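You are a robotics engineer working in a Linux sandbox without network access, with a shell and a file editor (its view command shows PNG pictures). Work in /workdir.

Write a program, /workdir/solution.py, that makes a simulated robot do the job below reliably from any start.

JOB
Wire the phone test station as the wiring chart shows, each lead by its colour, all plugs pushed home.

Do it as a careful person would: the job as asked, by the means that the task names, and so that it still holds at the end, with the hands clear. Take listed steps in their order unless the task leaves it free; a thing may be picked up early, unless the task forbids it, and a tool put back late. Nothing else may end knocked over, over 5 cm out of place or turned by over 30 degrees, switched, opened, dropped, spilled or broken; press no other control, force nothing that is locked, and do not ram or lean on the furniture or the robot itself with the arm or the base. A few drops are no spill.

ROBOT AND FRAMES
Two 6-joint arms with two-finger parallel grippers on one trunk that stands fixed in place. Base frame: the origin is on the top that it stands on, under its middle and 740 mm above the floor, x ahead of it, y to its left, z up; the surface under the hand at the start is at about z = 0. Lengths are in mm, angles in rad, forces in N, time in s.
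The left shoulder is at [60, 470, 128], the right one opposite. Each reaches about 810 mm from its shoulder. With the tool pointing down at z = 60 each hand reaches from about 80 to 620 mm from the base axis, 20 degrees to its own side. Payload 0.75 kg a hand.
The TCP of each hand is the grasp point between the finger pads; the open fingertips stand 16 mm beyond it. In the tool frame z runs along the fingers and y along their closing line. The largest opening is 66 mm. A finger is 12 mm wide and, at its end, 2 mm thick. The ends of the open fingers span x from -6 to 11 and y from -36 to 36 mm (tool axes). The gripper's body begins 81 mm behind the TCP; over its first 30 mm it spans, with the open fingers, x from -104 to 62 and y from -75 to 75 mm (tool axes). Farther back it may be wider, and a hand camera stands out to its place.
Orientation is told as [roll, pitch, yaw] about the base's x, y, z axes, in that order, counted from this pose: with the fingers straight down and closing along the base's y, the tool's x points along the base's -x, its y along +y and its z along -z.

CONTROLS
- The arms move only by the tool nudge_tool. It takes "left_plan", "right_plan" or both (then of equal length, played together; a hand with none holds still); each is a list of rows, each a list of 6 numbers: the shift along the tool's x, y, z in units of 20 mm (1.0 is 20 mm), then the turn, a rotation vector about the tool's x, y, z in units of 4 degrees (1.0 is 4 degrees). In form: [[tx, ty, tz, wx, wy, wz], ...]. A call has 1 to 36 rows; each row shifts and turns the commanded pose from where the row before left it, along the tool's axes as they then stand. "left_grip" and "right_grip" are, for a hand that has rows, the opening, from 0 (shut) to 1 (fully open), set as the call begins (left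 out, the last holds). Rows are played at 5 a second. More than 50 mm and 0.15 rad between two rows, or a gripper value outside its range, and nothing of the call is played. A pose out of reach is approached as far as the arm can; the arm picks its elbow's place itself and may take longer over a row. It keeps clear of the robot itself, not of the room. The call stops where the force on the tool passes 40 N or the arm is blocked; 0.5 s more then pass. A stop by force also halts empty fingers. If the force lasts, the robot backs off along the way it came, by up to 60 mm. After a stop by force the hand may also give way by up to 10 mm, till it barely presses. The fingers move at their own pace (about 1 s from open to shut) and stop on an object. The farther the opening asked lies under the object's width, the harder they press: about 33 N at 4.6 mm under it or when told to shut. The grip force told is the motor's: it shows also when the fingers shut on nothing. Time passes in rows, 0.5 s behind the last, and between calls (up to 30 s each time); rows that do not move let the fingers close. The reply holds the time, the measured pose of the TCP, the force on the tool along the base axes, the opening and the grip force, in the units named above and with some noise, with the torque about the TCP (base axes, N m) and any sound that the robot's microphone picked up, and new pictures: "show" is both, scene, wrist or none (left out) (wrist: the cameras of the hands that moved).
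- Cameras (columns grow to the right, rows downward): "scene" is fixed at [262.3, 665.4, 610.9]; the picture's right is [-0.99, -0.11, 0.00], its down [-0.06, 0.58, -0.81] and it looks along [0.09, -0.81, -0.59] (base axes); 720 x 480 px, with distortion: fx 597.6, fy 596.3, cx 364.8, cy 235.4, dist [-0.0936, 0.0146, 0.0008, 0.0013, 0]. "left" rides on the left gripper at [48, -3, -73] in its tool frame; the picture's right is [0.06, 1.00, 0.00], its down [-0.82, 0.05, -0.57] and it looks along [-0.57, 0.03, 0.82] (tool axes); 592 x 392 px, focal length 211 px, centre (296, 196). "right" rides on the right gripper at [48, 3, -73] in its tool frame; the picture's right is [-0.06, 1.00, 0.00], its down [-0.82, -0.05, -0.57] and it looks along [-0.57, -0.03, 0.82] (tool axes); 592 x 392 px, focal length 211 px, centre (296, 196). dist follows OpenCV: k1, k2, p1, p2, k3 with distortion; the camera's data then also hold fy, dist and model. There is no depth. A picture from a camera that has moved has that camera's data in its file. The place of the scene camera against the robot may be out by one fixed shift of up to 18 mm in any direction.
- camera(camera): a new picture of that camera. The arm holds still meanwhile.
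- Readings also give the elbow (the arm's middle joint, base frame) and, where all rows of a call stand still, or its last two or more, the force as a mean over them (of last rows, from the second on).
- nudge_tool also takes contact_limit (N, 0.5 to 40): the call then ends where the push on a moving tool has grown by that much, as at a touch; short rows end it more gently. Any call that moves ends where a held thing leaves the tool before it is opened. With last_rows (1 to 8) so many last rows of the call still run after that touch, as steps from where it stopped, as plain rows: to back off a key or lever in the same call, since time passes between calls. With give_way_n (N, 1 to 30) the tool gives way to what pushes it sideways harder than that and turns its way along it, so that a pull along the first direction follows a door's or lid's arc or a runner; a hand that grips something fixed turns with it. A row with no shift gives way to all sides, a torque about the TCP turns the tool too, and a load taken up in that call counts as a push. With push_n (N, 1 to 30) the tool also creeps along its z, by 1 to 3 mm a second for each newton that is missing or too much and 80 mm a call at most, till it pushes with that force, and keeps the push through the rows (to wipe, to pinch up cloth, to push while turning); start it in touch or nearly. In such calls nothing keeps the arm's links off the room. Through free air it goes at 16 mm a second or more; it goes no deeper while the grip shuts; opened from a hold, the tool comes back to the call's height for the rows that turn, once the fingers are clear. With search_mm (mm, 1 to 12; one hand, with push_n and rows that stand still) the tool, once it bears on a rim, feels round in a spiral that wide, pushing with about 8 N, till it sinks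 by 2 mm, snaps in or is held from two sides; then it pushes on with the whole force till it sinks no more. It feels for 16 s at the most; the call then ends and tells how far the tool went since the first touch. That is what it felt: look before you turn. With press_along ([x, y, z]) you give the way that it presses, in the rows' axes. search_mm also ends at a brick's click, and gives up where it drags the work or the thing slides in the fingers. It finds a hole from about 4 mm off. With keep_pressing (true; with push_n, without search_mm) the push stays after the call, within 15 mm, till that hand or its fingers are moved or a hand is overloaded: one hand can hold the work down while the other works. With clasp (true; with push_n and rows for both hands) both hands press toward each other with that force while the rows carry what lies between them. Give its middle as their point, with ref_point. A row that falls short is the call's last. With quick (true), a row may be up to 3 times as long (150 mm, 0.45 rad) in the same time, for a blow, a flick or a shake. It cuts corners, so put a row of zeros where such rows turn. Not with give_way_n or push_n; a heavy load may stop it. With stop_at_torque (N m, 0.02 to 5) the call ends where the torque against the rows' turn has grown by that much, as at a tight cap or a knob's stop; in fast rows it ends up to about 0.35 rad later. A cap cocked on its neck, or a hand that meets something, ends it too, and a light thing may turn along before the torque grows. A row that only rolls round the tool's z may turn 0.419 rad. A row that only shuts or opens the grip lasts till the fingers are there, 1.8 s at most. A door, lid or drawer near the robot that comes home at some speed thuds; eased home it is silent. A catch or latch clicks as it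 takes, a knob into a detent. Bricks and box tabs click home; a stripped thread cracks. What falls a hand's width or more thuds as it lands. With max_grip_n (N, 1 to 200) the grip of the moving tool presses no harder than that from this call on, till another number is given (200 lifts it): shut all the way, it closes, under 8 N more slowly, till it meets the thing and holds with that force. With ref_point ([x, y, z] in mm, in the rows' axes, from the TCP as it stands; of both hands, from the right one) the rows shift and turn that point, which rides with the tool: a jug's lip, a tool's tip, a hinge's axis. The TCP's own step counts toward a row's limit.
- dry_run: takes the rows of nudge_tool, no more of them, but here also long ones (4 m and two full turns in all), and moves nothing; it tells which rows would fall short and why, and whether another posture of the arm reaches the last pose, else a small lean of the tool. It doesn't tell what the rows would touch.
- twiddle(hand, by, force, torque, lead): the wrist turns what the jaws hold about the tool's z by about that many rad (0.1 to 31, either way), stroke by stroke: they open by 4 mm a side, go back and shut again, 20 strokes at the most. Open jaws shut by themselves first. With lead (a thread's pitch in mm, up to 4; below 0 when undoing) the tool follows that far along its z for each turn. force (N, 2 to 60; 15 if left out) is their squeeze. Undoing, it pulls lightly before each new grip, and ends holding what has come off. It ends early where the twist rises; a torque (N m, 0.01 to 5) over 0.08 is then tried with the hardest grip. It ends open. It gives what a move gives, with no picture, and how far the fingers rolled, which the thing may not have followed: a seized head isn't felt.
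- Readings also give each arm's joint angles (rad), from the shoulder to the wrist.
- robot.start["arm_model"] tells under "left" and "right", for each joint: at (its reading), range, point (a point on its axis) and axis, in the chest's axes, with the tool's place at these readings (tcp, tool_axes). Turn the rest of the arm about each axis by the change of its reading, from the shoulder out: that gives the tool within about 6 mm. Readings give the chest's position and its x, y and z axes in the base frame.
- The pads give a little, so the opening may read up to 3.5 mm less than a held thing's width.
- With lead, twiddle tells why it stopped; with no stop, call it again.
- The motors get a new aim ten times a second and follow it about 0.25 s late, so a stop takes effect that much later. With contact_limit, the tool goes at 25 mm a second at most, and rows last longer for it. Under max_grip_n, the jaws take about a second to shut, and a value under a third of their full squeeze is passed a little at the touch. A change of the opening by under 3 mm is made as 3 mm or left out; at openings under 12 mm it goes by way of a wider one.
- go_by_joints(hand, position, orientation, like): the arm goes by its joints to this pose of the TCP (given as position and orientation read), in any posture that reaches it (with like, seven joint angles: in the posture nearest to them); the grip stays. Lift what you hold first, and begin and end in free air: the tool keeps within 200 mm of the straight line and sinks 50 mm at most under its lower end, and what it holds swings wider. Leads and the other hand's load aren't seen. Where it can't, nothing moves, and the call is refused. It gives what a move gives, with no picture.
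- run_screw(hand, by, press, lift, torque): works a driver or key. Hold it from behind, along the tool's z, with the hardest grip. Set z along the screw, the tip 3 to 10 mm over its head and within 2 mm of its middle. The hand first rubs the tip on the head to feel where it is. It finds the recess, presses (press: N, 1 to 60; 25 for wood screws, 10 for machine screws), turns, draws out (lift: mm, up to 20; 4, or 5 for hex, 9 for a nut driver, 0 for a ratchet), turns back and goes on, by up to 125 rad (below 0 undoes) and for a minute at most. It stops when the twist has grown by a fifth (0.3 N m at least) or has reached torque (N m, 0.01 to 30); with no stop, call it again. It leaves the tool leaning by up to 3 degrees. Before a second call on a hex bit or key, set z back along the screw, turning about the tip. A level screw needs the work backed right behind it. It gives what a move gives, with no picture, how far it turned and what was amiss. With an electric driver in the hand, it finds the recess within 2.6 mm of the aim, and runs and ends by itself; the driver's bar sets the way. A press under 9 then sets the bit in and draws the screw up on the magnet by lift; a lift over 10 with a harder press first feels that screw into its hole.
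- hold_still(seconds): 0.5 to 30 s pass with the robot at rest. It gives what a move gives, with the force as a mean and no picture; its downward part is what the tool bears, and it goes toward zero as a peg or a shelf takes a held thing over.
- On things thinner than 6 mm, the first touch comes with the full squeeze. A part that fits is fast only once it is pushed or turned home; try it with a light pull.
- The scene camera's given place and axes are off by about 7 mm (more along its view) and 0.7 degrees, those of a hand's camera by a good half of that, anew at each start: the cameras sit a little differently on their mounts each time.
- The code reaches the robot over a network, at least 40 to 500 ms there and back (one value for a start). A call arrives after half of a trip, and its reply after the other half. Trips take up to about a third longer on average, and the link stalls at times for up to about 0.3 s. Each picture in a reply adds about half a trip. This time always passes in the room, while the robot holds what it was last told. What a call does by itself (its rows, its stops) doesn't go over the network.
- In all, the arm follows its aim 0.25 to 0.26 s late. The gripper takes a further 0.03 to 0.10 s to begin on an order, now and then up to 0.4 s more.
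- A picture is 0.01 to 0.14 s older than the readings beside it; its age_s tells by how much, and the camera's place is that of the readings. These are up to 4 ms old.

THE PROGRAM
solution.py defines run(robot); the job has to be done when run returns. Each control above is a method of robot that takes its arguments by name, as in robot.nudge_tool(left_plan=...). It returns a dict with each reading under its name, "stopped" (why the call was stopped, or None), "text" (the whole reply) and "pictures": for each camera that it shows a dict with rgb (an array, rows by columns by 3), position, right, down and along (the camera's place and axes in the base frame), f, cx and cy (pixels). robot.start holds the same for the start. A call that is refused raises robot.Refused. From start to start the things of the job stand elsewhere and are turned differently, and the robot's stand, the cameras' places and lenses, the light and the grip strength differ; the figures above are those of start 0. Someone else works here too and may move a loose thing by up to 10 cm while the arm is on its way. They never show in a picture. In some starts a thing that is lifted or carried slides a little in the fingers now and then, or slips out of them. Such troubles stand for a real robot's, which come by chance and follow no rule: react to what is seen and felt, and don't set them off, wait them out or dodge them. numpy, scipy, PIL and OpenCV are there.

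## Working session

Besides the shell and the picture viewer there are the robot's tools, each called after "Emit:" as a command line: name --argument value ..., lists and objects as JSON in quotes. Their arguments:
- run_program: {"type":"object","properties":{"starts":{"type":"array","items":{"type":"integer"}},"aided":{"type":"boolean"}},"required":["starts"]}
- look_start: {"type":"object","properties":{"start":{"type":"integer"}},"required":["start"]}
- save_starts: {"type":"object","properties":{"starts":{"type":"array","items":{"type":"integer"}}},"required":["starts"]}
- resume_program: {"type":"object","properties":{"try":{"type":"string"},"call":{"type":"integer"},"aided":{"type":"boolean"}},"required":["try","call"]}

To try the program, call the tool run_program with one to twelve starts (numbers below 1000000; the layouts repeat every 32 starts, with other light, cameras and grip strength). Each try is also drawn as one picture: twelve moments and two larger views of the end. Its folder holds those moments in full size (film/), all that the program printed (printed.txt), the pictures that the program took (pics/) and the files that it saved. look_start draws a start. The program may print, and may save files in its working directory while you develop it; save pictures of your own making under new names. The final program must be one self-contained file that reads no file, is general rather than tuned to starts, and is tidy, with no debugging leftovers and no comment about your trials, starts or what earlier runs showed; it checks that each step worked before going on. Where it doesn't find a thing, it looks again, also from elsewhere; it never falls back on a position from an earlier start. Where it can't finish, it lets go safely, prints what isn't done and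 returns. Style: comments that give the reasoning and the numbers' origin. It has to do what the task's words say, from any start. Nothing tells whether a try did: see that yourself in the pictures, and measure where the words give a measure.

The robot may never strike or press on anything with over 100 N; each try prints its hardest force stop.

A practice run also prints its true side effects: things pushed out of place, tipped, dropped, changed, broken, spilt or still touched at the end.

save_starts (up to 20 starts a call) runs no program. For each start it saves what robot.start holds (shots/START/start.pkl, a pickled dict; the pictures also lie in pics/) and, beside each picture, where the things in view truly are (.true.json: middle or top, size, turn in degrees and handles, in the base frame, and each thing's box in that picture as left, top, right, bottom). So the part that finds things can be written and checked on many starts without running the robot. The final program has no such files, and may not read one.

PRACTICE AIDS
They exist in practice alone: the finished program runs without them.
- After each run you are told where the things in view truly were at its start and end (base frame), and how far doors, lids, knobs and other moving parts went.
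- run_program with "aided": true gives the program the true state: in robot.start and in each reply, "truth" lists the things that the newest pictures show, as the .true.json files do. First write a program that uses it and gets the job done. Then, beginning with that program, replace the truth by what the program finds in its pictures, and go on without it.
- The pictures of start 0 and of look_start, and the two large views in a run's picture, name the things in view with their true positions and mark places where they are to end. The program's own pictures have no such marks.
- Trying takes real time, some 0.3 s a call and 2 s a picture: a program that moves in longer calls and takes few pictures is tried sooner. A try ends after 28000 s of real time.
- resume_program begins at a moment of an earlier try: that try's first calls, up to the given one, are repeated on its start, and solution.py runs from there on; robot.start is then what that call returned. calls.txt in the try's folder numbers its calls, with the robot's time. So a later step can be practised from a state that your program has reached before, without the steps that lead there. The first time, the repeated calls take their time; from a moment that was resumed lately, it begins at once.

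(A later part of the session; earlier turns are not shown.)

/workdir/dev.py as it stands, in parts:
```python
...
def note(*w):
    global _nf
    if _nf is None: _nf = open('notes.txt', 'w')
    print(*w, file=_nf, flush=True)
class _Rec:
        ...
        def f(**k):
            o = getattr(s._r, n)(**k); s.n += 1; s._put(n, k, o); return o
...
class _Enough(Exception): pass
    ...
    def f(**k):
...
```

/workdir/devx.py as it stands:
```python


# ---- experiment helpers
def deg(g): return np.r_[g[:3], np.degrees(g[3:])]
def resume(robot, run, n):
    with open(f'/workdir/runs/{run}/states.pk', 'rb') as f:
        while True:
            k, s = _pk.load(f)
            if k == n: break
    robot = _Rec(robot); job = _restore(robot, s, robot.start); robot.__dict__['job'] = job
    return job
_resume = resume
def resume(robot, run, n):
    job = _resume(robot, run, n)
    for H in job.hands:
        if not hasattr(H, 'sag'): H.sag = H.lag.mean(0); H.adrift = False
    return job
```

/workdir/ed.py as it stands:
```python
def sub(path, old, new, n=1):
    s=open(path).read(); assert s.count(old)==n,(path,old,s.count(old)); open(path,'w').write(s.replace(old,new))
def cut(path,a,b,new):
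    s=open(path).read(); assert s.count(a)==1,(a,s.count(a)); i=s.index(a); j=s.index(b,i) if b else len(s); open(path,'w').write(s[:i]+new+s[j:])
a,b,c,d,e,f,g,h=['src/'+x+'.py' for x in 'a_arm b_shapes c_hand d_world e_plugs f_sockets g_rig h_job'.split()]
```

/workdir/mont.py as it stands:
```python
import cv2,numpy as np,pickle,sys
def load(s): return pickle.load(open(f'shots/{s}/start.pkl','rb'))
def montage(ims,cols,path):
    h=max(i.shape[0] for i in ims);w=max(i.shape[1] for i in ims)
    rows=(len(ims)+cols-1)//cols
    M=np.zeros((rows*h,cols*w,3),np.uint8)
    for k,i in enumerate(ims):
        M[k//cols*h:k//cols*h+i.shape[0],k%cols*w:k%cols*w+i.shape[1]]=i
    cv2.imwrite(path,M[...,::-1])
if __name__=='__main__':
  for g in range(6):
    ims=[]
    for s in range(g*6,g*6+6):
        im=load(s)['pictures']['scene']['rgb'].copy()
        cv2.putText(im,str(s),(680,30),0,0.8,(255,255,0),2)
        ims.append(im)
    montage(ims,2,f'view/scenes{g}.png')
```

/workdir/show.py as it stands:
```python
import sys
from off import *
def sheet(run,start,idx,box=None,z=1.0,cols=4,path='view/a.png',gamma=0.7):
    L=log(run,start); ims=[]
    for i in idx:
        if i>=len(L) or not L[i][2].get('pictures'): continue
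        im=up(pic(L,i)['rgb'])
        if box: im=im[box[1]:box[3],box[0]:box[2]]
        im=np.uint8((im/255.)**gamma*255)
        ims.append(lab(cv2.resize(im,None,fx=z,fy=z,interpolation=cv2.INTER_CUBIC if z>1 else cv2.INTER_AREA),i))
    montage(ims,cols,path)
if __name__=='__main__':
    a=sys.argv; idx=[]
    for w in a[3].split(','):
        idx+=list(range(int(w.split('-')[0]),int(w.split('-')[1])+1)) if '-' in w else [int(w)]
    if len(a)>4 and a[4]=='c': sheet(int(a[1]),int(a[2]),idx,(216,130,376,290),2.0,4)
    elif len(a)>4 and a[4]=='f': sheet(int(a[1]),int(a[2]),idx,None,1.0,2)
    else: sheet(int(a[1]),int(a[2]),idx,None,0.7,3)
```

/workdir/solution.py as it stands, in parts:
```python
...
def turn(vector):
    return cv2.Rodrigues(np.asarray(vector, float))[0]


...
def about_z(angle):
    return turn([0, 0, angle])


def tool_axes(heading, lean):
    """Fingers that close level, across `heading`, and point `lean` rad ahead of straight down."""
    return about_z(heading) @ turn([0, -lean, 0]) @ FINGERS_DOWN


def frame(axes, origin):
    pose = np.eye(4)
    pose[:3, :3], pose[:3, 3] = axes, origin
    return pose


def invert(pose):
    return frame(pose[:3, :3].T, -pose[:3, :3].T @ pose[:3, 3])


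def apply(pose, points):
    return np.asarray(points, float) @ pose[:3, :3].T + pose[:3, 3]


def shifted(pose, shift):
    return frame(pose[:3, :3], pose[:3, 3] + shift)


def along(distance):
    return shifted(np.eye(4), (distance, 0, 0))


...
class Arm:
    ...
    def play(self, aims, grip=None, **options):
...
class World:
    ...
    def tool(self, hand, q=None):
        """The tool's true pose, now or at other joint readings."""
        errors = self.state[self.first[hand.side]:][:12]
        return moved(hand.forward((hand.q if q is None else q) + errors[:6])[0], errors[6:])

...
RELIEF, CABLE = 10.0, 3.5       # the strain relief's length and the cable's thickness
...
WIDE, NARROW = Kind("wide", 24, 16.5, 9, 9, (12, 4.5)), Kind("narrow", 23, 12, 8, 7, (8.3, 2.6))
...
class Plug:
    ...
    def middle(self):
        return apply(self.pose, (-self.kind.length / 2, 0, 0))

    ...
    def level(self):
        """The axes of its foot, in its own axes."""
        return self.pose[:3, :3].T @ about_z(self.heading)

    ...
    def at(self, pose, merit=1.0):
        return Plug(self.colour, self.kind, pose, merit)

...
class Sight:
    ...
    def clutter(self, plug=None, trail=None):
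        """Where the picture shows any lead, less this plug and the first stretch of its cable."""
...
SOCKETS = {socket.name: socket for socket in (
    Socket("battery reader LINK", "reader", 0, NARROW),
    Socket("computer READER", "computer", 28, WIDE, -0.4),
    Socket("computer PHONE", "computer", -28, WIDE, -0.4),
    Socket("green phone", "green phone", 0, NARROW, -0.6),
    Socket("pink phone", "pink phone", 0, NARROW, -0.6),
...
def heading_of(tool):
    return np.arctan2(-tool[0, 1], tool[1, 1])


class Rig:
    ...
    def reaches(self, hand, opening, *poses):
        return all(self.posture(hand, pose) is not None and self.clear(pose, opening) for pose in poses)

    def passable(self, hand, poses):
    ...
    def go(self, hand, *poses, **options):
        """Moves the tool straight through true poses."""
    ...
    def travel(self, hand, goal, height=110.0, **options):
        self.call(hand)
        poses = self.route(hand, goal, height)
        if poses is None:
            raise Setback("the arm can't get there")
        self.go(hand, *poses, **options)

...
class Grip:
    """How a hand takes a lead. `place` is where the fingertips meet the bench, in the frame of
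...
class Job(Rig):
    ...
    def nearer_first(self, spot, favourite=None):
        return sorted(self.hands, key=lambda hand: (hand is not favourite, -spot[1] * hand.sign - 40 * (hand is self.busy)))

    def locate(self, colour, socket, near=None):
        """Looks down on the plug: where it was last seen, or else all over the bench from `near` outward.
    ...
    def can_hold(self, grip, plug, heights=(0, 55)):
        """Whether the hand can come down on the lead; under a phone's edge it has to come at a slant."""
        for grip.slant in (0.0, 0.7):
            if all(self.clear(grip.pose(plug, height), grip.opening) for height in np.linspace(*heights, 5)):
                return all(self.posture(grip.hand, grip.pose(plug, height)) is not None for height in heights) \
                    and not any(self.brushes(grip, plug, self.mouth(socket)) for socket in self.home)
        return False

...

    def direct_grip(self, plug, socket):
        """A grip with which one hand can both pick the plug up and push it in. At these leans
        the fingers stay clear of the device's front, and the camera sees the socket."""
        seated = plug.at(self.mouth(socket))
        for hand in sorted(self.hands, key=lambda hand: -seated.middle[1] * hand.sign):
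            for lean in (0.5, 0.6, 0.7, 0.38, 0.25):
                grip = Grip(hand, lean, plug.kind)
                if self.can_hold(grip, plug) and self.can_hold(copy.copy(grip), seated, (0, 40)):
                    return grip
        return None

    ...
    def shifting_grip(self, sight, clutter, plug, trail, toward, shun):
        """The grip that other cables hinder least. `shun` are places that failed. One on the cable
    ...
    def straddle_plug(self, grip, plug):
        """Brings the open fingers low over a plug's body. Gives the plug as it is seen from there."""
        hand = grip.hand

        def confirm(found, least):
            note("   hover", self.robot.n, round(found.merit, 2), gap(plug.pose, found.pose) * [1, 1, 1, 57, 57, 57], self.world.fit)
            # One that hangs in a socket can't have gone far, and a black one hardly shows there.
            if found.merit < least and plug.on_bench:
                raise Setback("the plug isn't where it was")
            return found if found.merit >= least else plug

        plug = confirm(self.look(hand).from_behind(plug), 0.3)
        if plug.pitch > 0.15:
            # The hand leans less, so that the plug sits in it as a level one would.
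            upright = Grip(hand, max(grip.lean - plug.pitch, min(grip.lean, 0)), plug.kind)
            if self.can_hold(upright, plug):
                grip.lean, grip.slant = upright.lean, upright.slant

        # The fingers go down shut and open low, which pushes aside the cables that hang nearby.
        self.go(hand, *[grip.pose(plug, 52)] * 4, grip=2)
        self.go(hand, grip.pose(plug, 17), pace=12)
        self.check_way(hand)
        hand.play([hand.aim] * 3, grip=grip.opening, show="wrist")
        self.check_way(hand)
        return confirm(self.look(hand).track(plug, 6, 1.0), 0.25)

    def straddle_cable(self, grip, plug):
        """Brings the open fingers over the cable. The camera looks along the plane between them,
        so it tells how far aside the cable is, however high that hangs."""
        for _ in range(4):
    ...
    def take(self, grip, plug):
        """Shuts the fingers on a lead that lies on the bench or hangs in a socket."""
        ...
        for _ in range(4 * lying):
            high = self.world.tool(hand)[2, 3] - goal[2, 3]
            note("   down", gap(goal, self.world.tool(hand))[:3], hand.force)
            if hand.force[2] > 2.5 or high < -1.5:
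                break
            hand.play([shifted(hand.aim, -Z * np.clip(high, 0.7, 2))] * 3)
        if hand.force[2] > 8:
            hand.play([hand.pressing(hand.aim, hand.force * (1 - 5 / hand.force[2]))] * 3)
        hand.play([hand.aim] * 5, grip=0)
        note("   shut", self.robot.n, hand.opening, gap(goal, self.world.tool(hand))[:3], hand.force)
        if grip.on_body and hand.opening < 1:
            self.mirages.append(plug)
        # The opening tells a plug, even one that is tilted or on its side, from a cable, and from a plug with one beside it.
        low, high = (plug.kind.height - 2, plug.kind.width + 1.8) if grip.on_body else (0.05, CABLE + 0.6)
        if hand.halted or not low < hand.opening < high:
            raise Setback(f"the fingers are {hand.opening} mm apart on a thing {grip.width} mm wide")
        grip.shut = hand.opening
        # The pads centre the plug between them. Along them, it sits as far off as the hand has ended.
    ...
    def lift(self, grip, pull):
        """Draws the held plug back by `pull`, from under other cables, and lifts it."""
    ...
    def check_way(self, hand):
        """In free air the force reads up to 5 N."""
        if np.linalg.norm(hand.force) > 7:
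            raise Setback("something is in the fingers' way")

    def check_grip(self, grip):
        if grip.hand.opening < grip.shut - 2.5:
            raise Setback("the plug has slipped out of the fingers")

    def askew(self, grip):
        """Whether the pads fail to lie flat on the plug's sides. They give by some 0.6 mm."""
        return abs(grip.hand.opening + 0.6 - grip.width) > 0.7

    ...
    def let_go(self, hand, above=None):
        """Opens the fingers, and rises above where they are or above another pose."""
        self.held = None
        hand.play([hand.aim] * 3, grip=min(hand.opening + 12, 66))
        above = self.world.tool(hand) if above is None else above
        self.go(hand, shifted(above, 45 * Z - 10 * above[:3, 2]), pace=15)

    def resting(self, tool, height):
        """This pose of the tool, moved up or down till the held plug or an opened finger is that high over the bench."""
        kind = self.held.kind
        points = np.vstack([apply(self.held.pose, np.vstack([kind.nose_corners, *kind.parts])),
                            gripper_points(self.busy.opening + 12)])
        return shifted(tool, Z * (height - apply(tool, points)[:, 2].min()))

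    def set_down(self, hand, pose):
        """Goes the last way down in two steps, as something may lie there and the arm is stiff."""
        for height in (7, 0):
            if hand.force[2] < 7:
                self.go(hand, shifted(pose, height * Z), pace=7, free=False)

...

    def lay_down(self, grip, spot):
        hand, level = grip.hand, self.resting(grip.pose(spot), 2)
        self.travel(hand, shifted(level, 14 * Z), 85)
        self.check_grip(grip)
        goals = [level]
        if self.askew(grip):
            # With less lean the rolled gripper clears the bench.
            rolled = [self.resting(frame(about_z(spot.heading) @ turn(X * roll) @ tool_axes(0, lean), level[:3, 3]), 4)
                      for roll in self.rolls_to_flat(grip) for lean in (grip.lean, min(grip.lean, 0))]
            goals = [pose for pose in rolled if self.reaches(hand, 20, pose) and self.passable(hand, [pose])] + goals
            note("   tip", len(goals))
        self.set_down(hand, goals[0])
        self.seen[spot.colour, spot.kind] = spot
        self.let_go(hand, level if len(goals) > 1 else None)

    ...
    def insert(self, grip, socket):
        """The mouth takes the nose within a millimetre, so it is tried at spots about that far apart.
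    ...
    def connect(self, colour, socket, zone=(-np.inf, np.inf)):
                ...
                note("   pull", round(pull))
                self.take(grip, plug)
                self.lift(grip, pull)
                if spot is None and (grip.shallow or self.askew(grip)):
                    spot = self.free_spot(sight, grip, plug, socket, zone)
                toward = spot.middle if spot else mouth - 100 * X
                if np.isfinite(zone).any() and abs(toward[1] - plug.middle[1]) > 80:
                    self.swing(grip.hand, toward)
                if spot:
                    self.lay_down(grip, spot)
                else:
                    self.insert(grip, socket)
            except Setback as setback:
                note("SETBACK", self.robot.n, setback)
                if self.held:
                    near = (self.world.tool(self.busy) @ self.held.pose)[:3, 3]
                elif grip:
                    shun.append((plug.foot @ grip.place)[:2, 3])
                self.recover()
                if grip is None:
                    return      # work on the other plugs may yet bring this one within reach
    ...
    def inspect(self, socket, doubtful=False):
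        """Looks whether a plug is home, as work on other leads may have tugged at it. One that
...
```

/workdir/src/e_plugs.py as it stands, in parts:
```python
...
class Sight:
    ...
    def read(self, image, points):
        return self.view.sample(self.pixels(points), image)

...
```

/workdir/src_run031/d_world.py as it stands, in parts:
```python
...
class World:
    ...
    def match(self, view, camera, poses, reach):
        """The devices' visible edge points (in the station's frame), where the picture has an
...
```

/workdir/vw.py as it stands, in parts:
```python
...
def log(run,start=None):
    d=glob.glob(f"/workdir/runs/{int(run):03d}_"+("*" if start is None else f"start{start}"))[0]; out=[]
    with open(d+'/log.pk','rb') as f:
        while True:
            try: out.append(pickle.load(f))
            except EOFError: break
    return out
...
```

View /workdir/view/a.png

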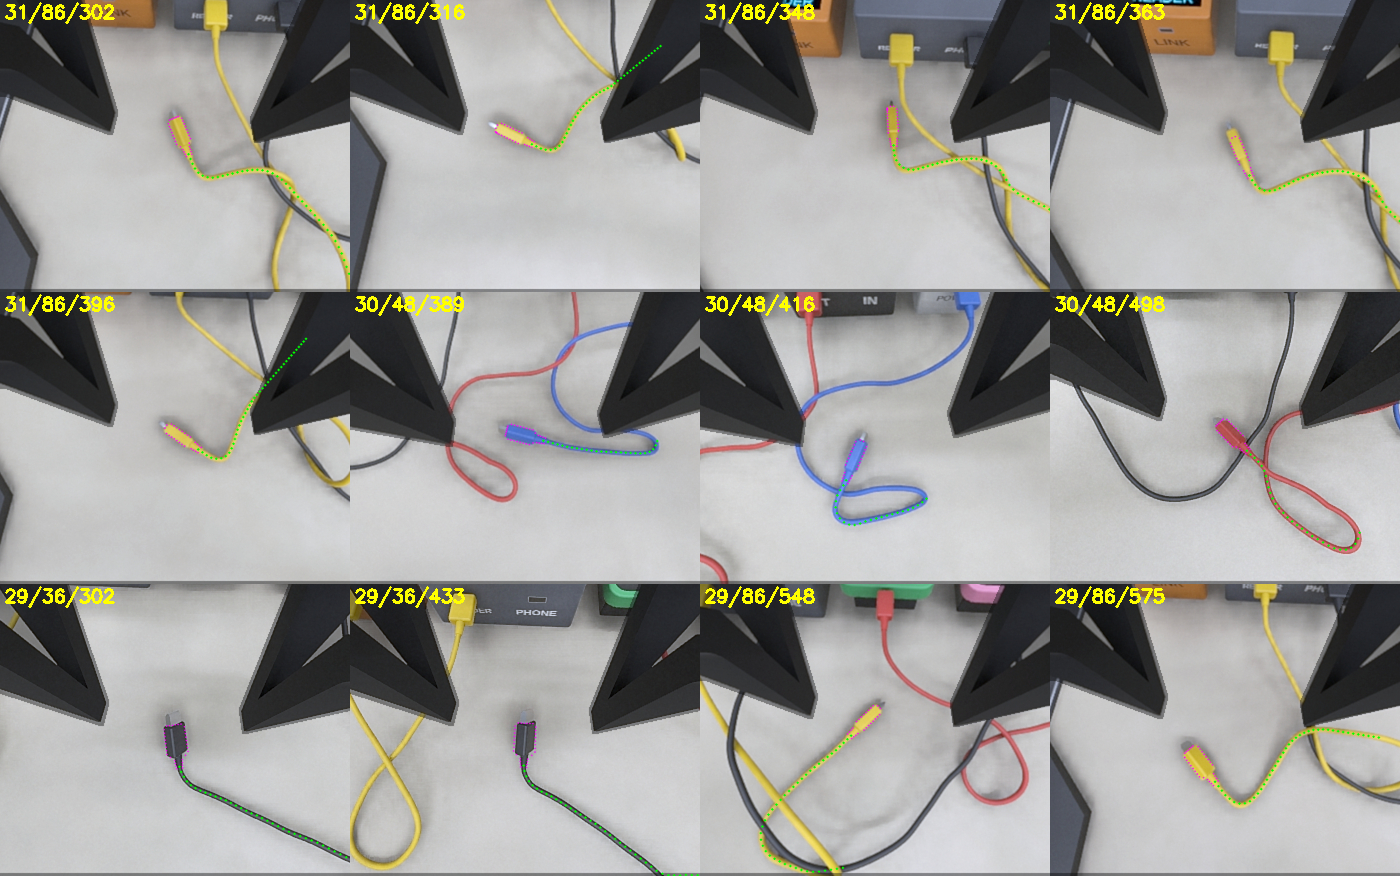

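```bash
cd /workdir && cat > xa.py <<'E'

def unbend(self, grip, plug, trail, reach=22, extra=0.25):
    hand = grip.hand
    here = self.resting(self.world.tool(hand), 4)
    foot = self.held.at(self.world.tool(hand) @ self.held.pose).foot
    points = apply(foot @ invert(plug.foot), trail)
    poses = [here]
    for k in range(2, min(len(trail) - 2, reach), 2):
        way = points[k - 2] - points[k + 2]
        length = plug.kind.length + RELIEF - 2 + 4 * k * (1 + extra)
        pose = frame(about_z(np.arctan2(way[1], way[0])), (*points[k, :2], foot[2, 3])) @ along(length) @ invert(foot) @ here
        if not (self.reaches(hand, 20, pose) and self.passable(hand, poses + [pose])):
            break
        poses.append(pose)
    print("unbend", [(p[:2, 3].round().tolist(), round(np.degrees(heading_of(p)))) for p in poses])
    self.go(hand, *poses, pace=10, free=False, show="wrist")
def tip(self, grip, sign):
    hand = grip.hand; level = self.world.tool(hand)
    rolled = [self.resting(frame(about_z(heading_of(level)) @ turn(X * roll) @ tool_axes(0, lean), level[:3, 3]), 4)
              for roll in np.array([0.9, -0.9, 0.7, -0.7]) * sign for lean in (grip.lean, min(grip.lean, 0))]
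    ok = [k for k, pose in enumerate(rolled) if self.reaches(hand, 20, pose) and self.passable(hand, [pose])]
    print("tip", ok)
    if ok: self.set_down(hand, rolled[ok[0]])
    hand.play([hand.aim], show="wrist")
    self.seen[self.held.colour, self.held.kind] = self.held.at(self.world.tool(hand) @ self.held.pose)
    self.let_go(hand, level)
def trial(robot, name, n, colour, socket, near, rounds=4):
    self = resume(robot, name, n); socket = SOCKETS[socket]
    self.seen.pop((colour, socket.kind), None); near = np.array(near, float)
    for k in range(rounds):
        sight, plug = self.locate(colour, socket, near)
        print(self.robot.n, "plug", plug.middle.round(), round(np.degrees(plug.heading)))
        trail = sight.trail(plug); clutter = sight.clutter(plug, trail)
        grip = self.direct_grip(plug, socket) or self.shifting_grip(sight, clutter, plug, trail, 0, [])
        self.take(grip, plug)
        print("opening", grip.hand.opening, grip.hand.side, grip.lean)
        if not self.askew(grip): break
        unbend(self, grip, plug, trail)
        tip(self, grip, (-1) ** k)
E
cat > xb.py <<'E'
def run(robot):
    t = robot.start['truth'] if 'truth' in robot.start else None
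    p = np.array(robot.start['left_position']); q = np.array(robot.start['right_position'])
    import pickle
    for name, n, colour, socket, near in CASES:
        with open(f'/workdir/runs/{name}/log.pk', 'rb') as f:
            for _ in range(n + 1): o = pickle.load(f)[2]
        if np.linalg.norm(p - o['left_position']) + np.linalg.norm(q - o['right_position']) < 3:
            print(name, n); return trial(robot, name, n, colour, socket, near)
    print("no case")
CASES = [("031_start86", 302, "yellow", "battery reader LINK", (191, 276, 0)),
         ("029_start36", 302, "black", "computer PHONE", (190, 73, 0)),
         ("030_start48", 416, "blue", "meter IN", (219, -170, 0))]
E
cat src/*.py dev.py devx.py xa.py xb.py > solution.py; python3 -c "import solution"; sed -n 300,305p runs/031_start86/calls.txt | cut -c1-150
```

```text
300 649.8 s nudge_tool
301 651.5 s nudge_tool
302 653.7 s nudge_tool
303 657.2 s nudge_tool
304 659.2 s nudge_tool
305 660.7 s nudge_tool
```

Emit:
resume_program --try "031_start86" --call 302 --aided true

```text
start 86: the program ran to its end; ended at 779 s after 58 calls; force stops 0; side effects: none; picture: runs/032_start86/film.png
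truly, at the start (base frame, mm): yellow test lead middle [141.0, 118.0, 4.0]; wide yellow plug middle [243.0, 178.0, 5.0], turned -74.0 degrees; narrow yellow plug middle [261.0, 111.0, 4.0], turned -74.0 degrees; black test lead middle [111.0, 235.0, 2.0]; wide black plug middle [189.0, 328.0, 5.0], turned -56.0 degrees; narrow black plug middle [226.0, 269.0, 4.0], turned -56.0 degrees; red test lead middle [75.0, -163.0, 2.0]; wide red plug middle [193.0, -132.0, 5.0], turned -92.0 degrees; narrow red plug middle [189.0, -202.0, 4.0], turned -92.0 degrees; blue test lead middle [-13.0, 131.0, 2.0]; wide blue plug middle [108.0, 129.0, 5.0], turned -108.0 degrees; narrow blue plug middle [86.0, 62.0, 4.0], turned -108.0 degrees; wiring chart middle [527.0, 144.0, 162.0], turned -92.0 degrees; yellow cloth middle [232.0, 673.0, 25.0], its own corners [[273.0, 561.0, 3.0], [257.0, 669.0, 11.0], [119.0, 748.0, 3.0], [317.0, 737.0, 3.0]], 27% lying open; power bank shell middle [215.0, -825.0, 17.0], turned 0.0 degrees
truly, at the end (base frame, mm): yellow test lead middle [176.0, 179.0, 27.0]; narrow yellow plug middle [181.0, 269.0, 7.0], turned -92.0 degrees; black test lead middle [174.0, 102.0, 21.0]; wide black plug middle [280.0, 192.0, 40.0], turned -90.0 degrees; narrow black plug middle [279.0, 0.0, 40.0], turned -91.0 degrees; red test lead middle [200.0, 9.0, 23.0]; wide red plug middle [280.0, -91.0, 40.0], turned -92.0 degrees; narrow red plug middle [279.0, 100.0, 40.0], turned -89.0 degrees; blue test lead middle [175.0, -170.0, 22.0]; wide blue plug middle [280.0, -215.0, 40.0], turned -91.0 degrees; narrow blue plug middle [279.0, -139.0, 40.0], turned -90.0 degrees; wiring chart middle [527.0, 144.0, 162.0], turned -92.0 degrees; yellow cloth middle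 [232.0, 673.0, 25.0], its own corners [[273.0, 561.0, 3.0], [257.0, 669.0, 11.0], [119.0, 748.0, 3.0], [317.0, 737.0, 3.0]], 27% lying open
031_start86 302
1 plug [191. 276.   4.] 25
opening 6.8 left 0.5
unbend [([191.0, 273.0], 25), ([192.0, 277.0], 31), ([185.0, 287.0], 51), ([166.0, 298.0], 80)]
tip [5]
16 plug [185. 287.   6.] 64
opening 6.8 left 0.5
unbend [([186.0, 286.0], 64), ([183.0, 290.0], 74), ([175.0, 293.0], 88)]
tip [3, 7]
30 plug [165. 281.   6.] 97
opening 6.8 left 0.5
unbend [([166.0, 284.0], 97)]
tip [1, 5]
45 plug [172. 276.   6.] 95
opening 6.8 left 0.5
unbend [([173.0, 273.0], 96)]
tip [7]
```

```bash
cd /workdir && ls runs | tail -3 && python3 - <<'E'
from vw import *
L=log(32,86); print([i for i,l in enumerate(L) if l[2].get('pictures')])
E
python3 show.py 32 86 1,2,5,9,10,11,12,13,14,15,16,24,25,26,27,28,29,30,45
```

```text
031_start76
031_start86
032_start86
[0, 1, 2, 5, 10, 13, 16, 17, 20, 24, 27, 30, 31, 34, 39, 42, 45, 46, 49, 54, 56]
```

View /workdir/view/a.png

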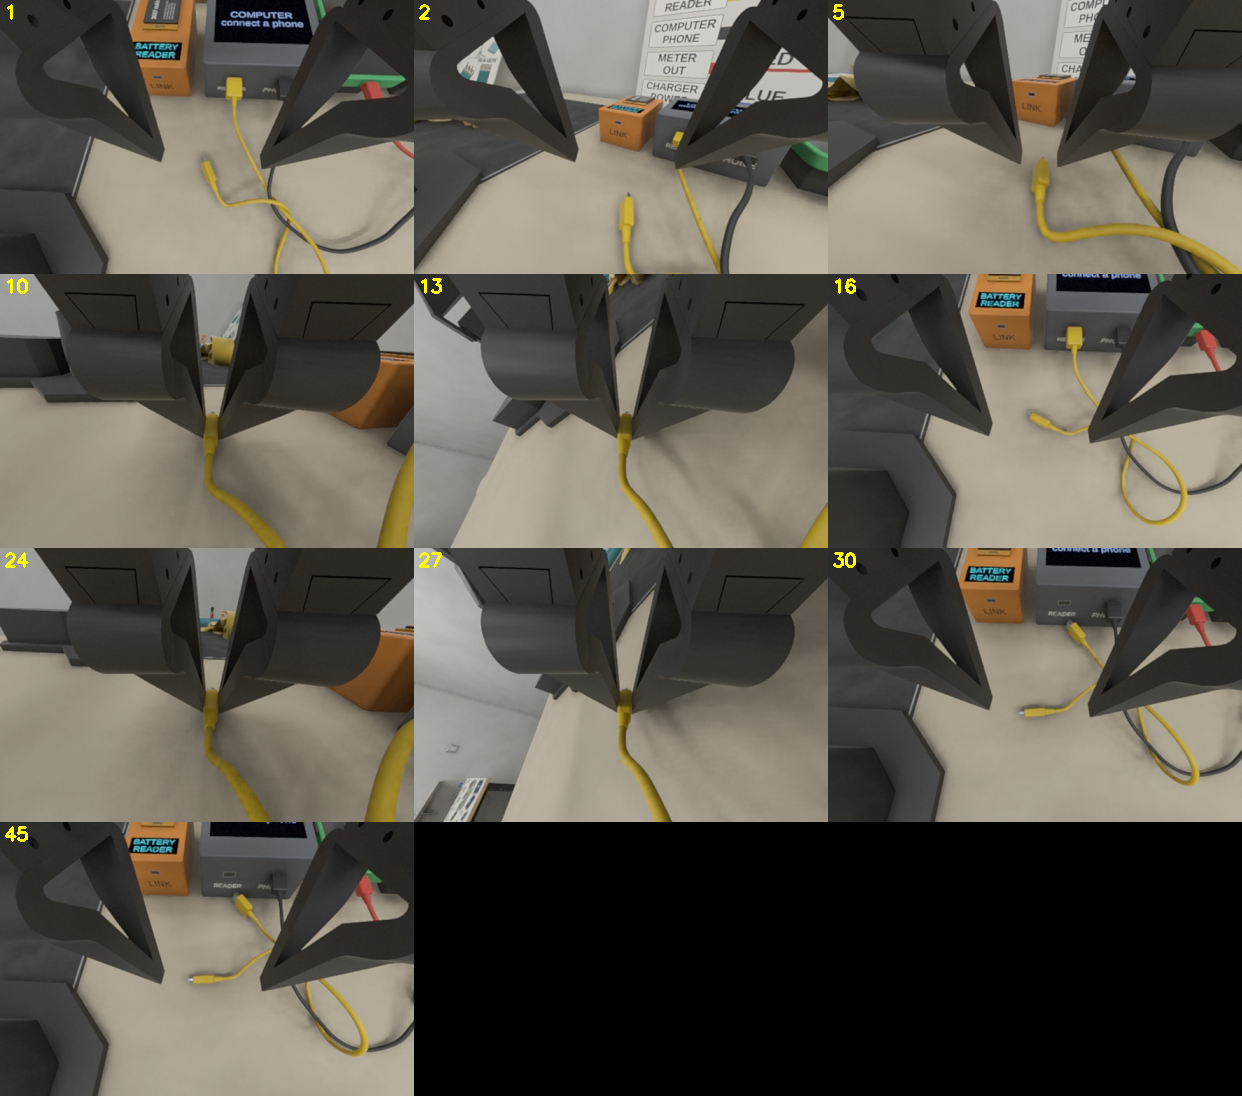

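```bash
cd /workdir && cat >> xa.py <<'E'
def rear(self, grip, sign):
    hand = grip.hand; here = self.world.tool(hand); kind = self.held.kind
    plug = self.held.at(here @ self.held.pose)
    pivot = frame(about_z(heading_of(here)), apply(plug.pose, (-kind.length - RELIEF, 0, 0)))
    low = frame(pivot[:3, :3], (*pivot[:2, 3], 5))
    poses = []
    for pitch in np.arange(0.3, 1.35, 0.15):
        pose = low @ frame(turn(-Y * pitch), (0, 0, 0)) @ invert(pivot) @ here
        if self.reaches(hand, 20, pose) and self.passable(hand, poses + [pose]): poses.append(pose); top = pitch
        else: break
    print("rear", top)
    self.go(hand, *poses, pace=10, free=False, show="wrist")
    print(hand.force)
    for roll in np.array([0.8, -0.8, 0.5, -0.5]) * sign:
        for back in (0, 0.2):
            pose = low @ frame(turn(X * roll) @ turn(-Y * (top - back)), (0, 0, 0)) @ invert(pivot) @ here
            if self.reaches(hand, 20, pose) and self.passable(hand, [pose]): break
        else: continue
        print("roll", roll, back)
        self.go(hand, pose, pace=10, free=False, show="wrist"); break
    self.seen[self.held.colour, self.held.kind] = plug
    self.held = None
    hand.play([hand.aim] * 4, grip=30, show="wrist")
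    self.let_go(hand, here)
def trial(robot, name, n, colour, socket, near, rounds=3):
    self = resume(robot, name, n); socket = SOCKETS[socket]
    self.seen.pop((colour, socket.kind), None); near = np.array(near, float)
    for k in range(rounds):
        sight, plug = self.locate(colour, socket, near)
        print(self.robot.n, "plug", plug.middle.round(), round(np.degrees(plug.heading)))
        trail = sight.trail(plug); clutter = sight.clutter(plug, trail)
        grip = next(g for g in (Grip(hand, lean, plug.kind) for lean in (-0.5, -0.35, -0.1, 0.1) for hand in self.nearer_first(plug.middle)) if self.can_hold(g, plug))
        self.take(grip, plug)
        print("opening", grip.hand.opening, grip.hand.side, grip.lean)
        if not self.askew(grip): break
        if UNBEND: unbend(self, grip, plug, trail)
        rear(self, grip, (-1) ** k)
UNBEND = True
E
cat src/*.py dev.py devx.py xa.py xb.py > solution.py; python3 -c "import solution"
```

```text
(no output)
```

Emit:
resume_program --try "031_start86" --call 302 --aided true

```text
start 86: the program ran to its end; ended at 750 s after 45 calls; force stops 0; side effects: none; picture: runs/033_start86/film.png
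truly, at the start (base frame, mm): yellow test lead middle [141.0, 118.0, 4.0]; wide yellow plug middle [243.0, 178.0, 5.0], turned -74.0 degrees; narrow yellow plug middle [261.0, 111.0, 4.0], turned -74.0 degrees; black test lead middle [111.0, 235.0, 2.0]; wide black plug middle [189.0, 328.0, 5.0], turned -56.0 degrees; narrow black plug middle [226.0, 269.0, 4.0], turned -56.0 degrees; red test lead middle [75.0, -163.0, 2.0]; wide red plug middle [193.0, -132.0, 5.0], turned -92.0 degrees; narrow red plug middle [189.0, -202.0, 4.0], turned -92.0 degrees; blue test lead middle [-13.0, 131.0, 2.0]; wide blue plug middle [108.0, 129.0, 5.0], turned -108.0 degrees; narrow blue plug middle [86.0, 62.0, 4.0], turned -108.0 degrees; wiring chart middle [527.0, 144.0, 162.0], turned -92.0 degrees; yellow cloth middle [232.0, 673.0, 25.0], its own corners [[273.0, 561.0, 3.0], [257.0, 669.0, 11.0], [119.0, 748.0, 3.0], [317.0, 737.0, 3.0]], 27% lying open; power bank shell middle [215.0, -825.0, 17.0], turned 0.0 degrees
truly, at the end (base frame, mm): yellow test lead middle [169.0, 199.0, 23.0]; narrow yellow plug middle [208.0, 252.0, 16.0], turned 49.0 degrees; black test lead middle [175.0, 109.0, 21.0]; wide black plug middle [280.0, 192.0, 40.0], turned -90.0 degrees; narrow black plug middle [279.0, 0.0, 40.0], turned -91.0 degrees; red test lead middle [200.0, 9.0, 23.0]; wide red plug middle [280.0, -91.0, 40.0], turned -92.0 degrees; narrow red plug middle [279.0, 100.0, 40.0], turned -89.0 degrees; blue test lead middle [175.0, -170.0, 22.0]; wide blue plug middle [280.0, -215.0, 40.0], turned -91.0 degrees; narrow blue plug middle [279.0, -139.0, 40.0], turned -90.0 degrees; wiring chart middle [527.0, 144.0, 162.0], turned -92.0 degrees; yellow cloth middle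 [232.0, 673.0, 25.0], its own corners [[273.0, 561.0, 3.0], [257.0, 669.0, 11.0], [119.0, 748.0, 3.0], [317.0, 737.0, 3.0]], 27% lying open
031_start86 302
1 plug [191. 276.   4.] 25
opening 6.8 left -0.1
unbend [([203.0, 281.0], 27), ([203.0, 286.0], 32), ([193.0, 299.0], 52)]
rear 1.0499999999999998
[-0.7  1.6  3.5]
roll 0.5 0.2
16 plug [196. 263.   4.] 15
opening 6.8 left -0.1
unbend [([213.0, 266.0], 15), ([210.0, 277.0], 33), ([196.0, 293.0], 59)]
rear 1.0499999999999998
[0.3 1.7 1.3]
roll 0.5 0.2
31 plug [202. 261.   4.] 17
opening 6.8 left -0.1
unbend [([214.0, 267.0], 21), ([206.0, 281.0], 48)]
rear 1.0499999999999998
[0.  1.9 2.1]
roll 0.5 0.2
```

```bash
cd /workdir && python3 show.py 33 86 1-45
```

```text
(no output)
```

View /workdir/view/a.png

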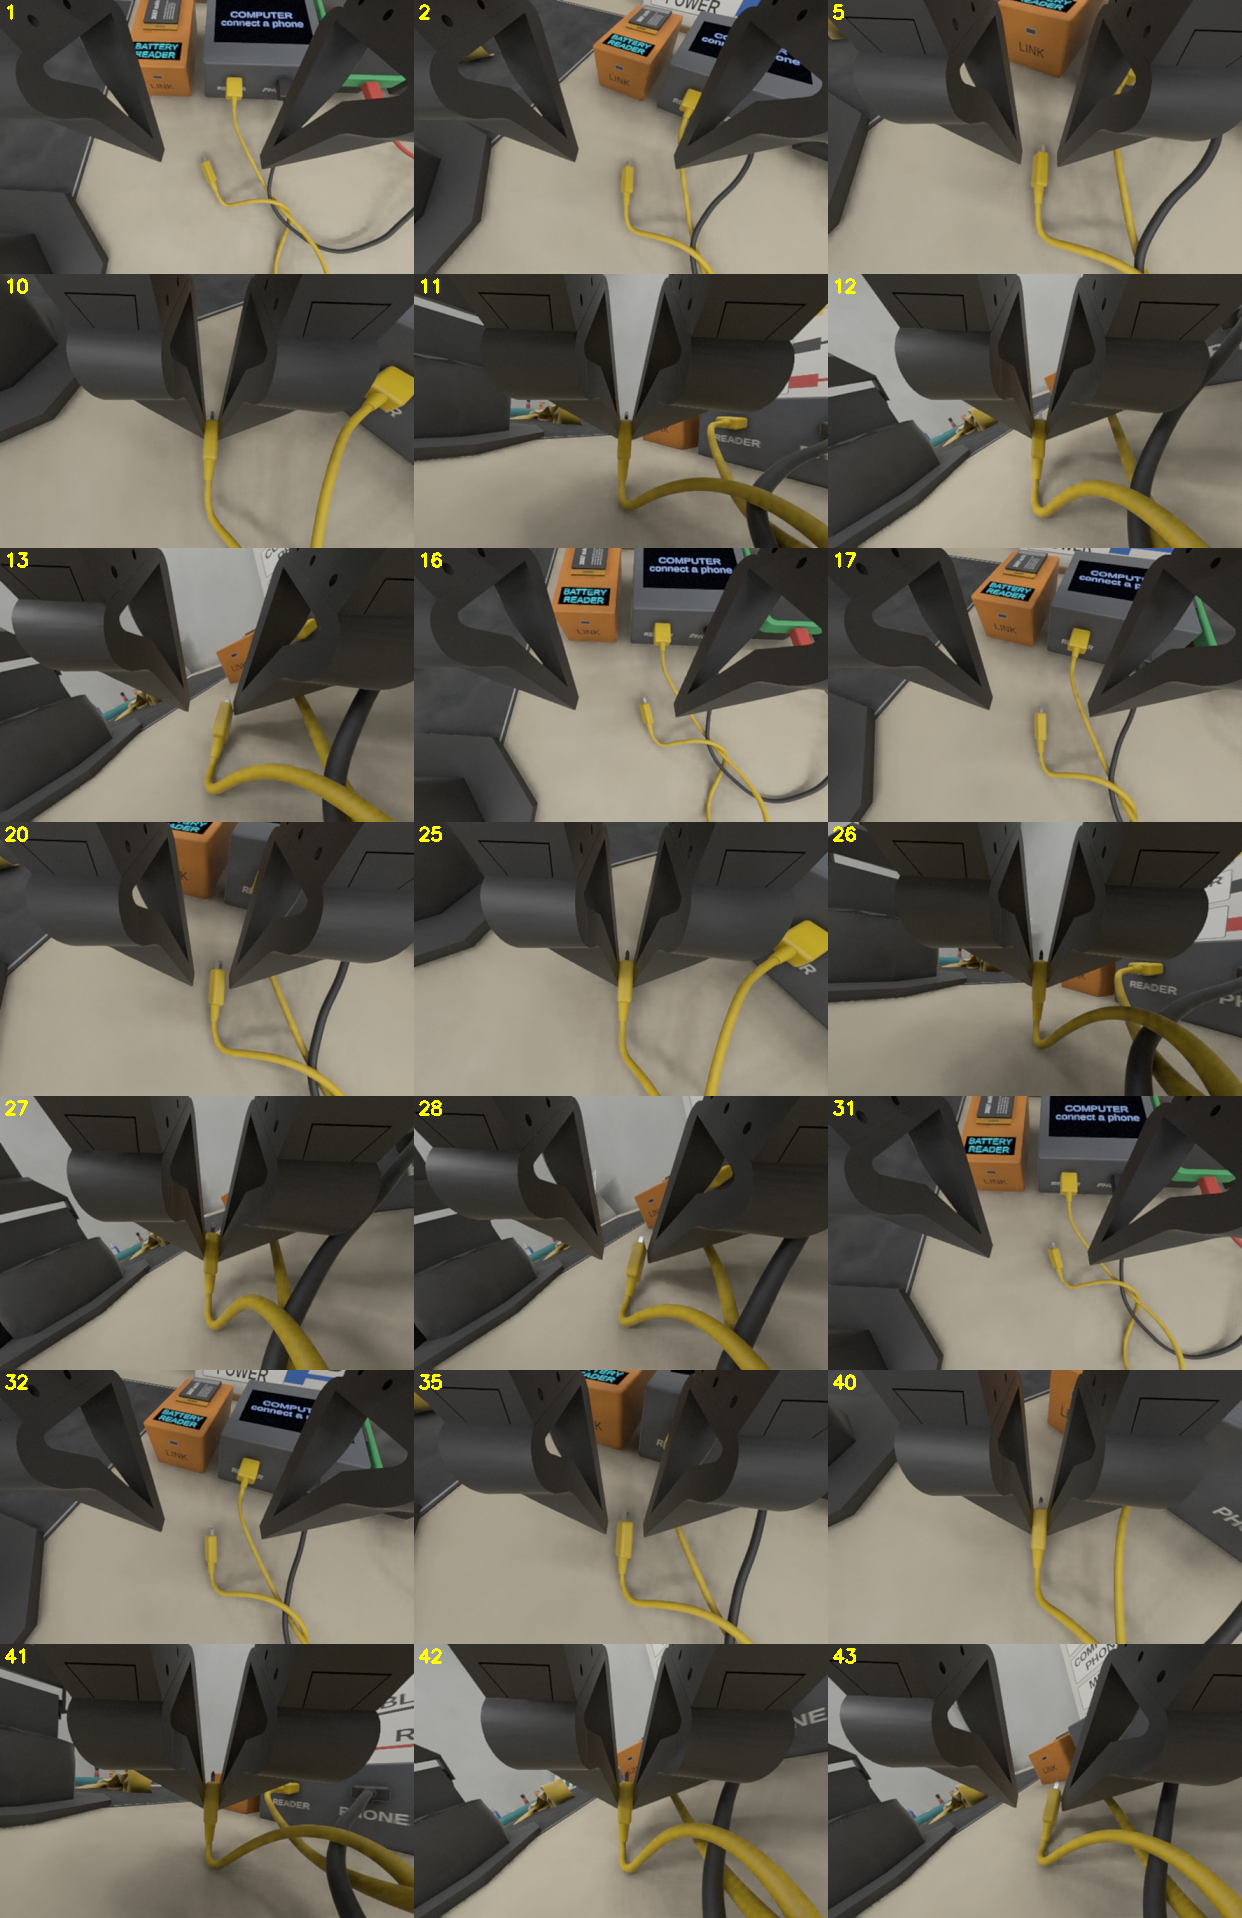

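```bash
cd /workdir && cat > t3.py <<'E'
import re,glob
for d in sorted(glob.glob('runs/03[01]_start*')):
    T=open(d+'/notes.txt').read().split('\n'); ev=[]
    for i,l in enumerate(T):
        m=re.match(r'(\d+) (\w+) ([\w ]+) \[\s*(-?\d+)\.\s+(-?\d+)\.\] (-?\d+) merit \S+ crossed (\d+) (.*)',l)
        if m: ev.append(dict(n=int(m[1]),key=m[2]+'>'+m[3].split()[0][:5]+m[3].split()[-1][:4],x=int(m[4]),y=int(m[5]),h=int(m[6]),rest=m[8]))
        m=re.match(r'\s+shift grip (\w+) (\S+) \[\s*(\S+)',l)
        if m and ev: ev[-1]['shift']=(m[1],m[2],m[3])
        m=re.match(r'\s+spot (.*)',l)
        if m and ev: ev[-1]['spot']=m[1]
    for k,e in enumerate(ev):
        if 'shift' in e and 'PARK' not in e['rest'] and e['shift'][2].startswith('-10.'):
            nx=next((f for f in ev[k+1:] if f['key']==e['key']),None)
            if '030_start48' in d and e['n']>280: continue
            print(d[5:],e['n'],e['key'],(e['x'],e['y'],e['h']),e['shift'][:2],e.get('spot'),'->',nx and (nx['x'],nx['y'],nx['h'],nx['rest']))
E
python3 t3.py
```

```text
030_start41 239 red>greenphon (296, -143, 10) ('right', '0.3') [261. -28.] 0 -> (274, -29, 43, "('left', 0.25) ")
030_start42 210 black>pinkphon (294, 120, -28) ('left', '0.3') [286.  39.] 0 -> (288, 41, -28, "('right', 0.38) ")
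030_start50 214 red>greenphon (351, -230, -28) ('right', '0.3') [329. -63.] 0 -> (341, -61, 58, 'None ')
030_start50 230 red>greenphon (341, -61, 58) ('right', '0.3') [359.  12.] 0 -> (358, 1, 56, 'None ')
030_start50 245 red>greenphon (358, 1, 56) ('left', '0.1') [329.  42.] 0 -> (324, 39, 49, "('left', 0.5) ")
030_start52 167 blue>meterIN (382, -230, 53) ('right', '0.1') [ 341. -201.] 0 -> (355, -196, 63, "('right', 0.5) ")
030_start52 210 black>pinkphon (298, 190, -36) ('left', '0.3') [313.   9.] 0 -> (318, 14, -31, "('right', 0.5) ")
030_start53 150 red>greenphon (378, -96, 60) ('right', '0.3') [346. -19.] 0 -> (356, -25, 60, 'None ')
030_start53 165 red>greenphon (356, -25, 60) ('left', '-0.1') [331.  26.] 0 -> (338, 13, 60, "('left', 0.25) ")
030_start86 120 red>greenphon (198, -203, -30) ('right', '0.3') [182. -11.] 0 -> (193, -14, 42, "('left', 0.5) ")
031_start44 139 black>pinkphon (398, 143, 25) ('left', '0.3') [289. -97.] -46 -> (307, -86, -93, "('right', 0.5) ")
031_start47 174 red>meterOUT (207, 129, 23) ('left', '0.3') [180. -65.] 0 -> (191, -63, -52, "('right', 0.5) ")
031_start49 130 black>pinkphon (354, 159, -2) ('left', '0.3') [333. -24.] 0 -> (339, -23, -24, "('right', 0.5) ")
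031_start55 180 blue>meterIN (205, -311, 0) ('right', '0.3') [ 165. -234.] 0 -> (170, -236, 8, "('right', 0.5) ")
031_start55 266 black>pinkphon (214, 135, -11) ('left', '0.3') [197.  36.] 0 -> (200, 35, -24, "('right', 0.38) ")
031_start56 215 black>compuPHON (240, -72, 17) ('right', '0.3') [289.  55.] 0 -> (291, 56, 27, "('left', 0.5) ")
031_start56 286 red>greenphon (362, -233, -3) ('right', '0.3') [319. -50.] 0 -> (331, -52, 58, 'None ')
031_start56 304 red>greenphon (331, -52, 58) ('right', '0.3') [289. -20.] 0 -> (299, -22, 56, 'None ')
031_start56 323 red>greenphon (299, -22, 56) ('left', '0.1') [349.  40.] 0 -> (345, 39, 45, "('left', 0.5) ")
031_start57 92 black>pinkphon (287, 190, 31) ('left', '0.3') [230. -55.] 0 -> (235, -54, -15, "('right', 0.5) ")
031_start57 223 red>greenphon (288, -163, 49) ('right', '-0.1') [230. -10.] 0 -> (226, -21, 58, "('left', 0.38) ")
031_start76 127 black>pinkphon (398, 143, 25) ('left', '0.3') [304. -97.] -46 -> (316, -90, -90, "('right', 0.5) ")
031_start86 111 red>greenphon (198, -204, -30) ('right', '0.3') [181. -11.] 0 -> (191, -14, 43, "('left', 0.5) ")
031_start86 286 yellow>batteLINK (243, 157, -46) ('left', '0.1') [180. 274.] 0 -> (191, 276, 25, "('left', 0.5) ")
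```

```bash
cd /workdir && python3 - <<'E'
from ed import *
sub(h,'''    def direct_grip(self, plug, socket):''','''    def direct_grip(self, plug, socket, hands=None):''')
sub(h,'''        for hand in sorted(self.hands, key=lambda hand: -seated.middle[1] * hand.sign):''','''        for hand in sorted(hands or self.hands, key=lambda hand: -seated.middle[1] * hand.sign):''')
sub(h,'''        self.check_way(hand)

        # The fingertips are set on the bench, so that they reach as far down the sides as they can;
        # but lightly, or they couldn't slide shut.
        goal, lying = grip.pose(plug), plug.on_bench
''','''        self.check_way(hand)
        self.shut_on(grip, plug)

    def shut_on(self, grip, plug):
        """The fingertips are set on the bench, so that they reach as far down the sides as they can;
        but lightly, or they couldn't slide shut."""
        hand, goal, lying = grip.hand, grip.pose(plug), plug.on_bench
''')
sub(h,'''        hand.play([hand.aim] * 5, grip=0)
''','''        hand.play([hand.aim] * 5, grip=0, max_grip_n=200)
''')
cut(h,'''    def lay_down(self, grip, spot):''','''        goals = [level]''','''    def come_over(self, grip, spot):
        """Carries the held plug low over a spot, and gives the pose in which it lies there. The last
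        stretch is gone forward, so that the hanging cable trails behind and doesn't fold under the plug."""
        hand, level = grip.hand, self.resting(grip.pose(spot), 2)
        for back in (35, 20, 0):
            start = shifted(level, (14 + back / 2) * Z - back * spot.pose[:3, 0])
            if self.reaches(hand, 0, start):
                break
        self.travel(hand, start, 85)
        self.go(hand, shifted(level, 14 * Z), pace=10)
        self.check_grip(grip)
        return level

    def change_lean(self, grip, better, spot):
        """Comes to a better grip without letting go, so that the cable can't turn the plug.
        Held lightly, the plug stays flat on the bench while the pads turn on it."""
        hand = grip.hand
        self.set_down(hand, self.come_over(grip, spot))
        plug = self.held.at(self.world.tool(hand) @ self.held.pose).lying(0, 0)
        hand.play([hand.aim] * 4, grip=0, max_grip_n=3)
        note("   lean", self.robot.n, better.lean, hand.opening, hand.reply[hand.side + "_grip_force"])
        self.go(hand, better.pose(plug, 2), pace=4.5, free=False)
        self.shut_on(better, plug)
        self.lift(better, 6)

    def lay_down(self, grip, spot):
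        hand, level = grip.hand, self.come_over(grip, spot)
''')
sub(h,'''                if spot:
                    self.lay_down(grip, spot)
                else:
                    self.insert(grip, socket)
''','''                better = spot and not parking and not self.askew(grip) and self.direct_grip(spot, socket, [grip.hand])
                if better:
                    self.change_lean(grip, better, spot)
                    self.insert(better, socket)
                elif spot:
                    self.lay_down(grip, spot)
                else:
                    self.insert(grip, socket)
''')
E
cat > xc.py <<'E'
def run(robot):
    self = resume(robot, "031_start86", 296); socket = SOCKETS["battery reader LINK"]
    grip = Grip(self.hands[0], 0.1, NARROW); grip.shut = 11.4
    spot = self.held.at(frame(np.eye(3), (191.5, 274, 4)))
    better = self.direct_grip(spot, socket, [grip.hand])
    self.change_lean(grip, better, spot)
    self.insert(better, socket)
    self.inspect(socket)
    print(open('notes.txt').read())
E
cat src/*.py dev.py devx.py xc.py > solution.py; python3 -c "import solution"
```

```text
(no output)
```

Emit:
resume_program --try "031_start86" --call 296 --aided true

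```text
start 86: the program ran to its end; ended at 726 s after 43 calls; force stops 0; side effects: none; picture: runs/034_start86/film.png
truly, at the start (base frame, mm): yellow test lead middle [141.0, 118.0, 4.0]; wide yellow plug middle [243.0, 178.0, 5.0], turned -74.0 degrees; narrow yellow plug middle [261.0, 111.0, 4.0], turned -74.0 degrees; black test lead middle [111.0, 235.0, 2.0]; wide black plug middle [189.0, 328.0, 5.0], turned -56.0 degrees; narrow black plug middle [226.0, 269.0, 4.0], turned -56.0 degrees; red test lead middle [75.0, -163.0, 2.0]; wide red plug middle [193.0, -132.0, 5.0], turned -92.0 degrees; narrow red plug middle [189.0, -202.0, 4.0], turned -92.0 degrees; blue test lead middle [-13.0, 131.0, 2.0]; wide blue plug middle [108.0, 129.0, 5.0], turned -108.0 degrees; narrow blue plug middle [86.0, 62.0, 4.0], turned -108.0 degrees; wiring chart middle [527.0, 144.0, 162.0], turned -92.0 degrees; yellow cloth middle [232.0, 673.0, 25.0], its own corners [[273.0, 561.0, 3.0], [257.0, 669.0, 11.0], [119.0, 748.0, 3.0], [317.0, 737.0, 3.0]], 27% lying open; power bank shell middle [215.0, -825.0, 17.0], turned 0.0 degrees
truly, at the end (base frame, mm): yellow test lead middle [195.0, 244.0, 25.0]; wide yellow plug middle [280.0, 248.0, 40.0], turned 89.0 degrees; narrow yellow plug middle [279.0, 335.0, 40.0], turned 90.0 degrees; black test lead middle [186.0, 128.0, 20.0]; wide black plug middle [280.0, 192.0, 40.0], turned -91.0 degrees; narrow black plug middle [279.0, 0.0, 40.0], turned -91.0 degrees; red test lead middle [200.0, 9.0, 22.0]; wide red plug middle [280.0, -91.0, 40.0], turned -92.0 degrees; narrow red plug middle [279.0, 100.0, 40.0], turned -89.0 degrees; blue test lead middle [175.0, -170.0, 22.0]; wide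 blue plug middle [280.0, -215.0, 40.0], turned -91.0 degrees; narrow blue plug middle [279.0, -139.0, 40.0], turned -90.0 degrees; wiring chart middle [527.0, 144.0, 162.0], turned -92.0 degrees; yellow cloth middle [232.0, 673.0, 25.0], its own corners [[273.0, 561.0, 3.0], [257.0, 669.0, 11.0], [119.0, 748.0, 3.0], [317.0, 737.0, 3.0]], 27% lying open
   lean 5 0.5 12.2 3.6
   down [2.1 1.6 0.7] [-1.1  3.1  6.5]
   shut 8 11.4 [2.2 0.5 0.5] [-0.6  3.1  5.7]
   free 9 162 0.0
   held 10 0.88 [ 2.7  0.2  1.7  0.1 -9.3 -0.5]
   socket 11 0.95 (36, 40) [-1.4  0.3]
   socket 12 0.93 (33, 37) [0.  0.2]
   peck (0, 0)
      nose [-3.3 -0.8 -1. ] [-2.1 -0.7 -0.4]
      nose [-4.4 -0.5  0.1] [-1.4  0.6 -0.5]
      load 15 [ 2.5 -1.2  1.2] [-9.9 -1.   2.4] None
      wiggle [ 2.5 -0.8  0.9] [-7.8  0.2  0.1] None
      push 9 [ 2.3 -1.2  0.1] [-16.9   1.6   3.2]  None
      push 13 [ 2.2 -1.2  0.1] [-20.2   1.9   1.6]  None
      push 17 [ 2.3 -1.2  0. ] [-25.4   3.2   4.4]  None
      push 21 [ 2.4 -1.2  0. ] [-30.1   1.3   3.9]  None
      push 25 [ 2.3 -1.2 -0.1] [-32.8   3.9   3.2]  None
      push 29 [ 2.6 -1.3  0. ] [-33.3   3.3  -1.1]  None
   press 23  [ 2.6 -1.1  0.1] [-1.7  0.6  0.2]
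   held 25 1.0 [-0.3  0.1 -0.3 -0.   2.9 -0.1]
   socket 26 0.95 (32, 39) [0.1 0.3]
   socket 27 0.93 (40, 46) [-0.   0.3]
   peck (0, 0)
      nose [-3.8 -0.9 -0.8] [-1.2  0.7  0.7]
      nose [-3.7 -0.6 -0.6] [-1.6  0.9 -1.2]
      nose [-2.9 -0.9 -0.2] [-1.   0.2 -0.8]
      nose [-3.6  0.   0.3] [-1.4  0.6  0.2]
      load 32 [ 1.6  0.7 -0.6] [-3.4 -0.5 -6.9] None
      wiggle [ 1.6  0.8 -0.8] [-4.9 -0.6 -4.3] None
      push 9 [ 2.2  0.2 -0.8] [-10.1   1.1  -2.6]  None
      push 13 [ 2.9  0.2 -0.9] [-14.3   1.3  -3.5]  None
      push 17 [ 3.4 -0.  -0.9] [-17.9   1.   -3.3]  None
      push 21 [ 5.4 -0.  -0.5] [-13.1  -2.3 -13.2]  None
      push 25 [ 7.4 -0.1 -0.7] [-27.3   0.4  -5.9] snap None
      push 29 [ 7.6 -0.1 -0.7] [-32.3   1.5  -4.5] snap None
   press 40 snap [ 7.5  0.  -0.6] [ 1.4  0.2 -5.4]
inspect 43 battery reader LINK 0.72 0.7 0 1.0 (123, 138)
```

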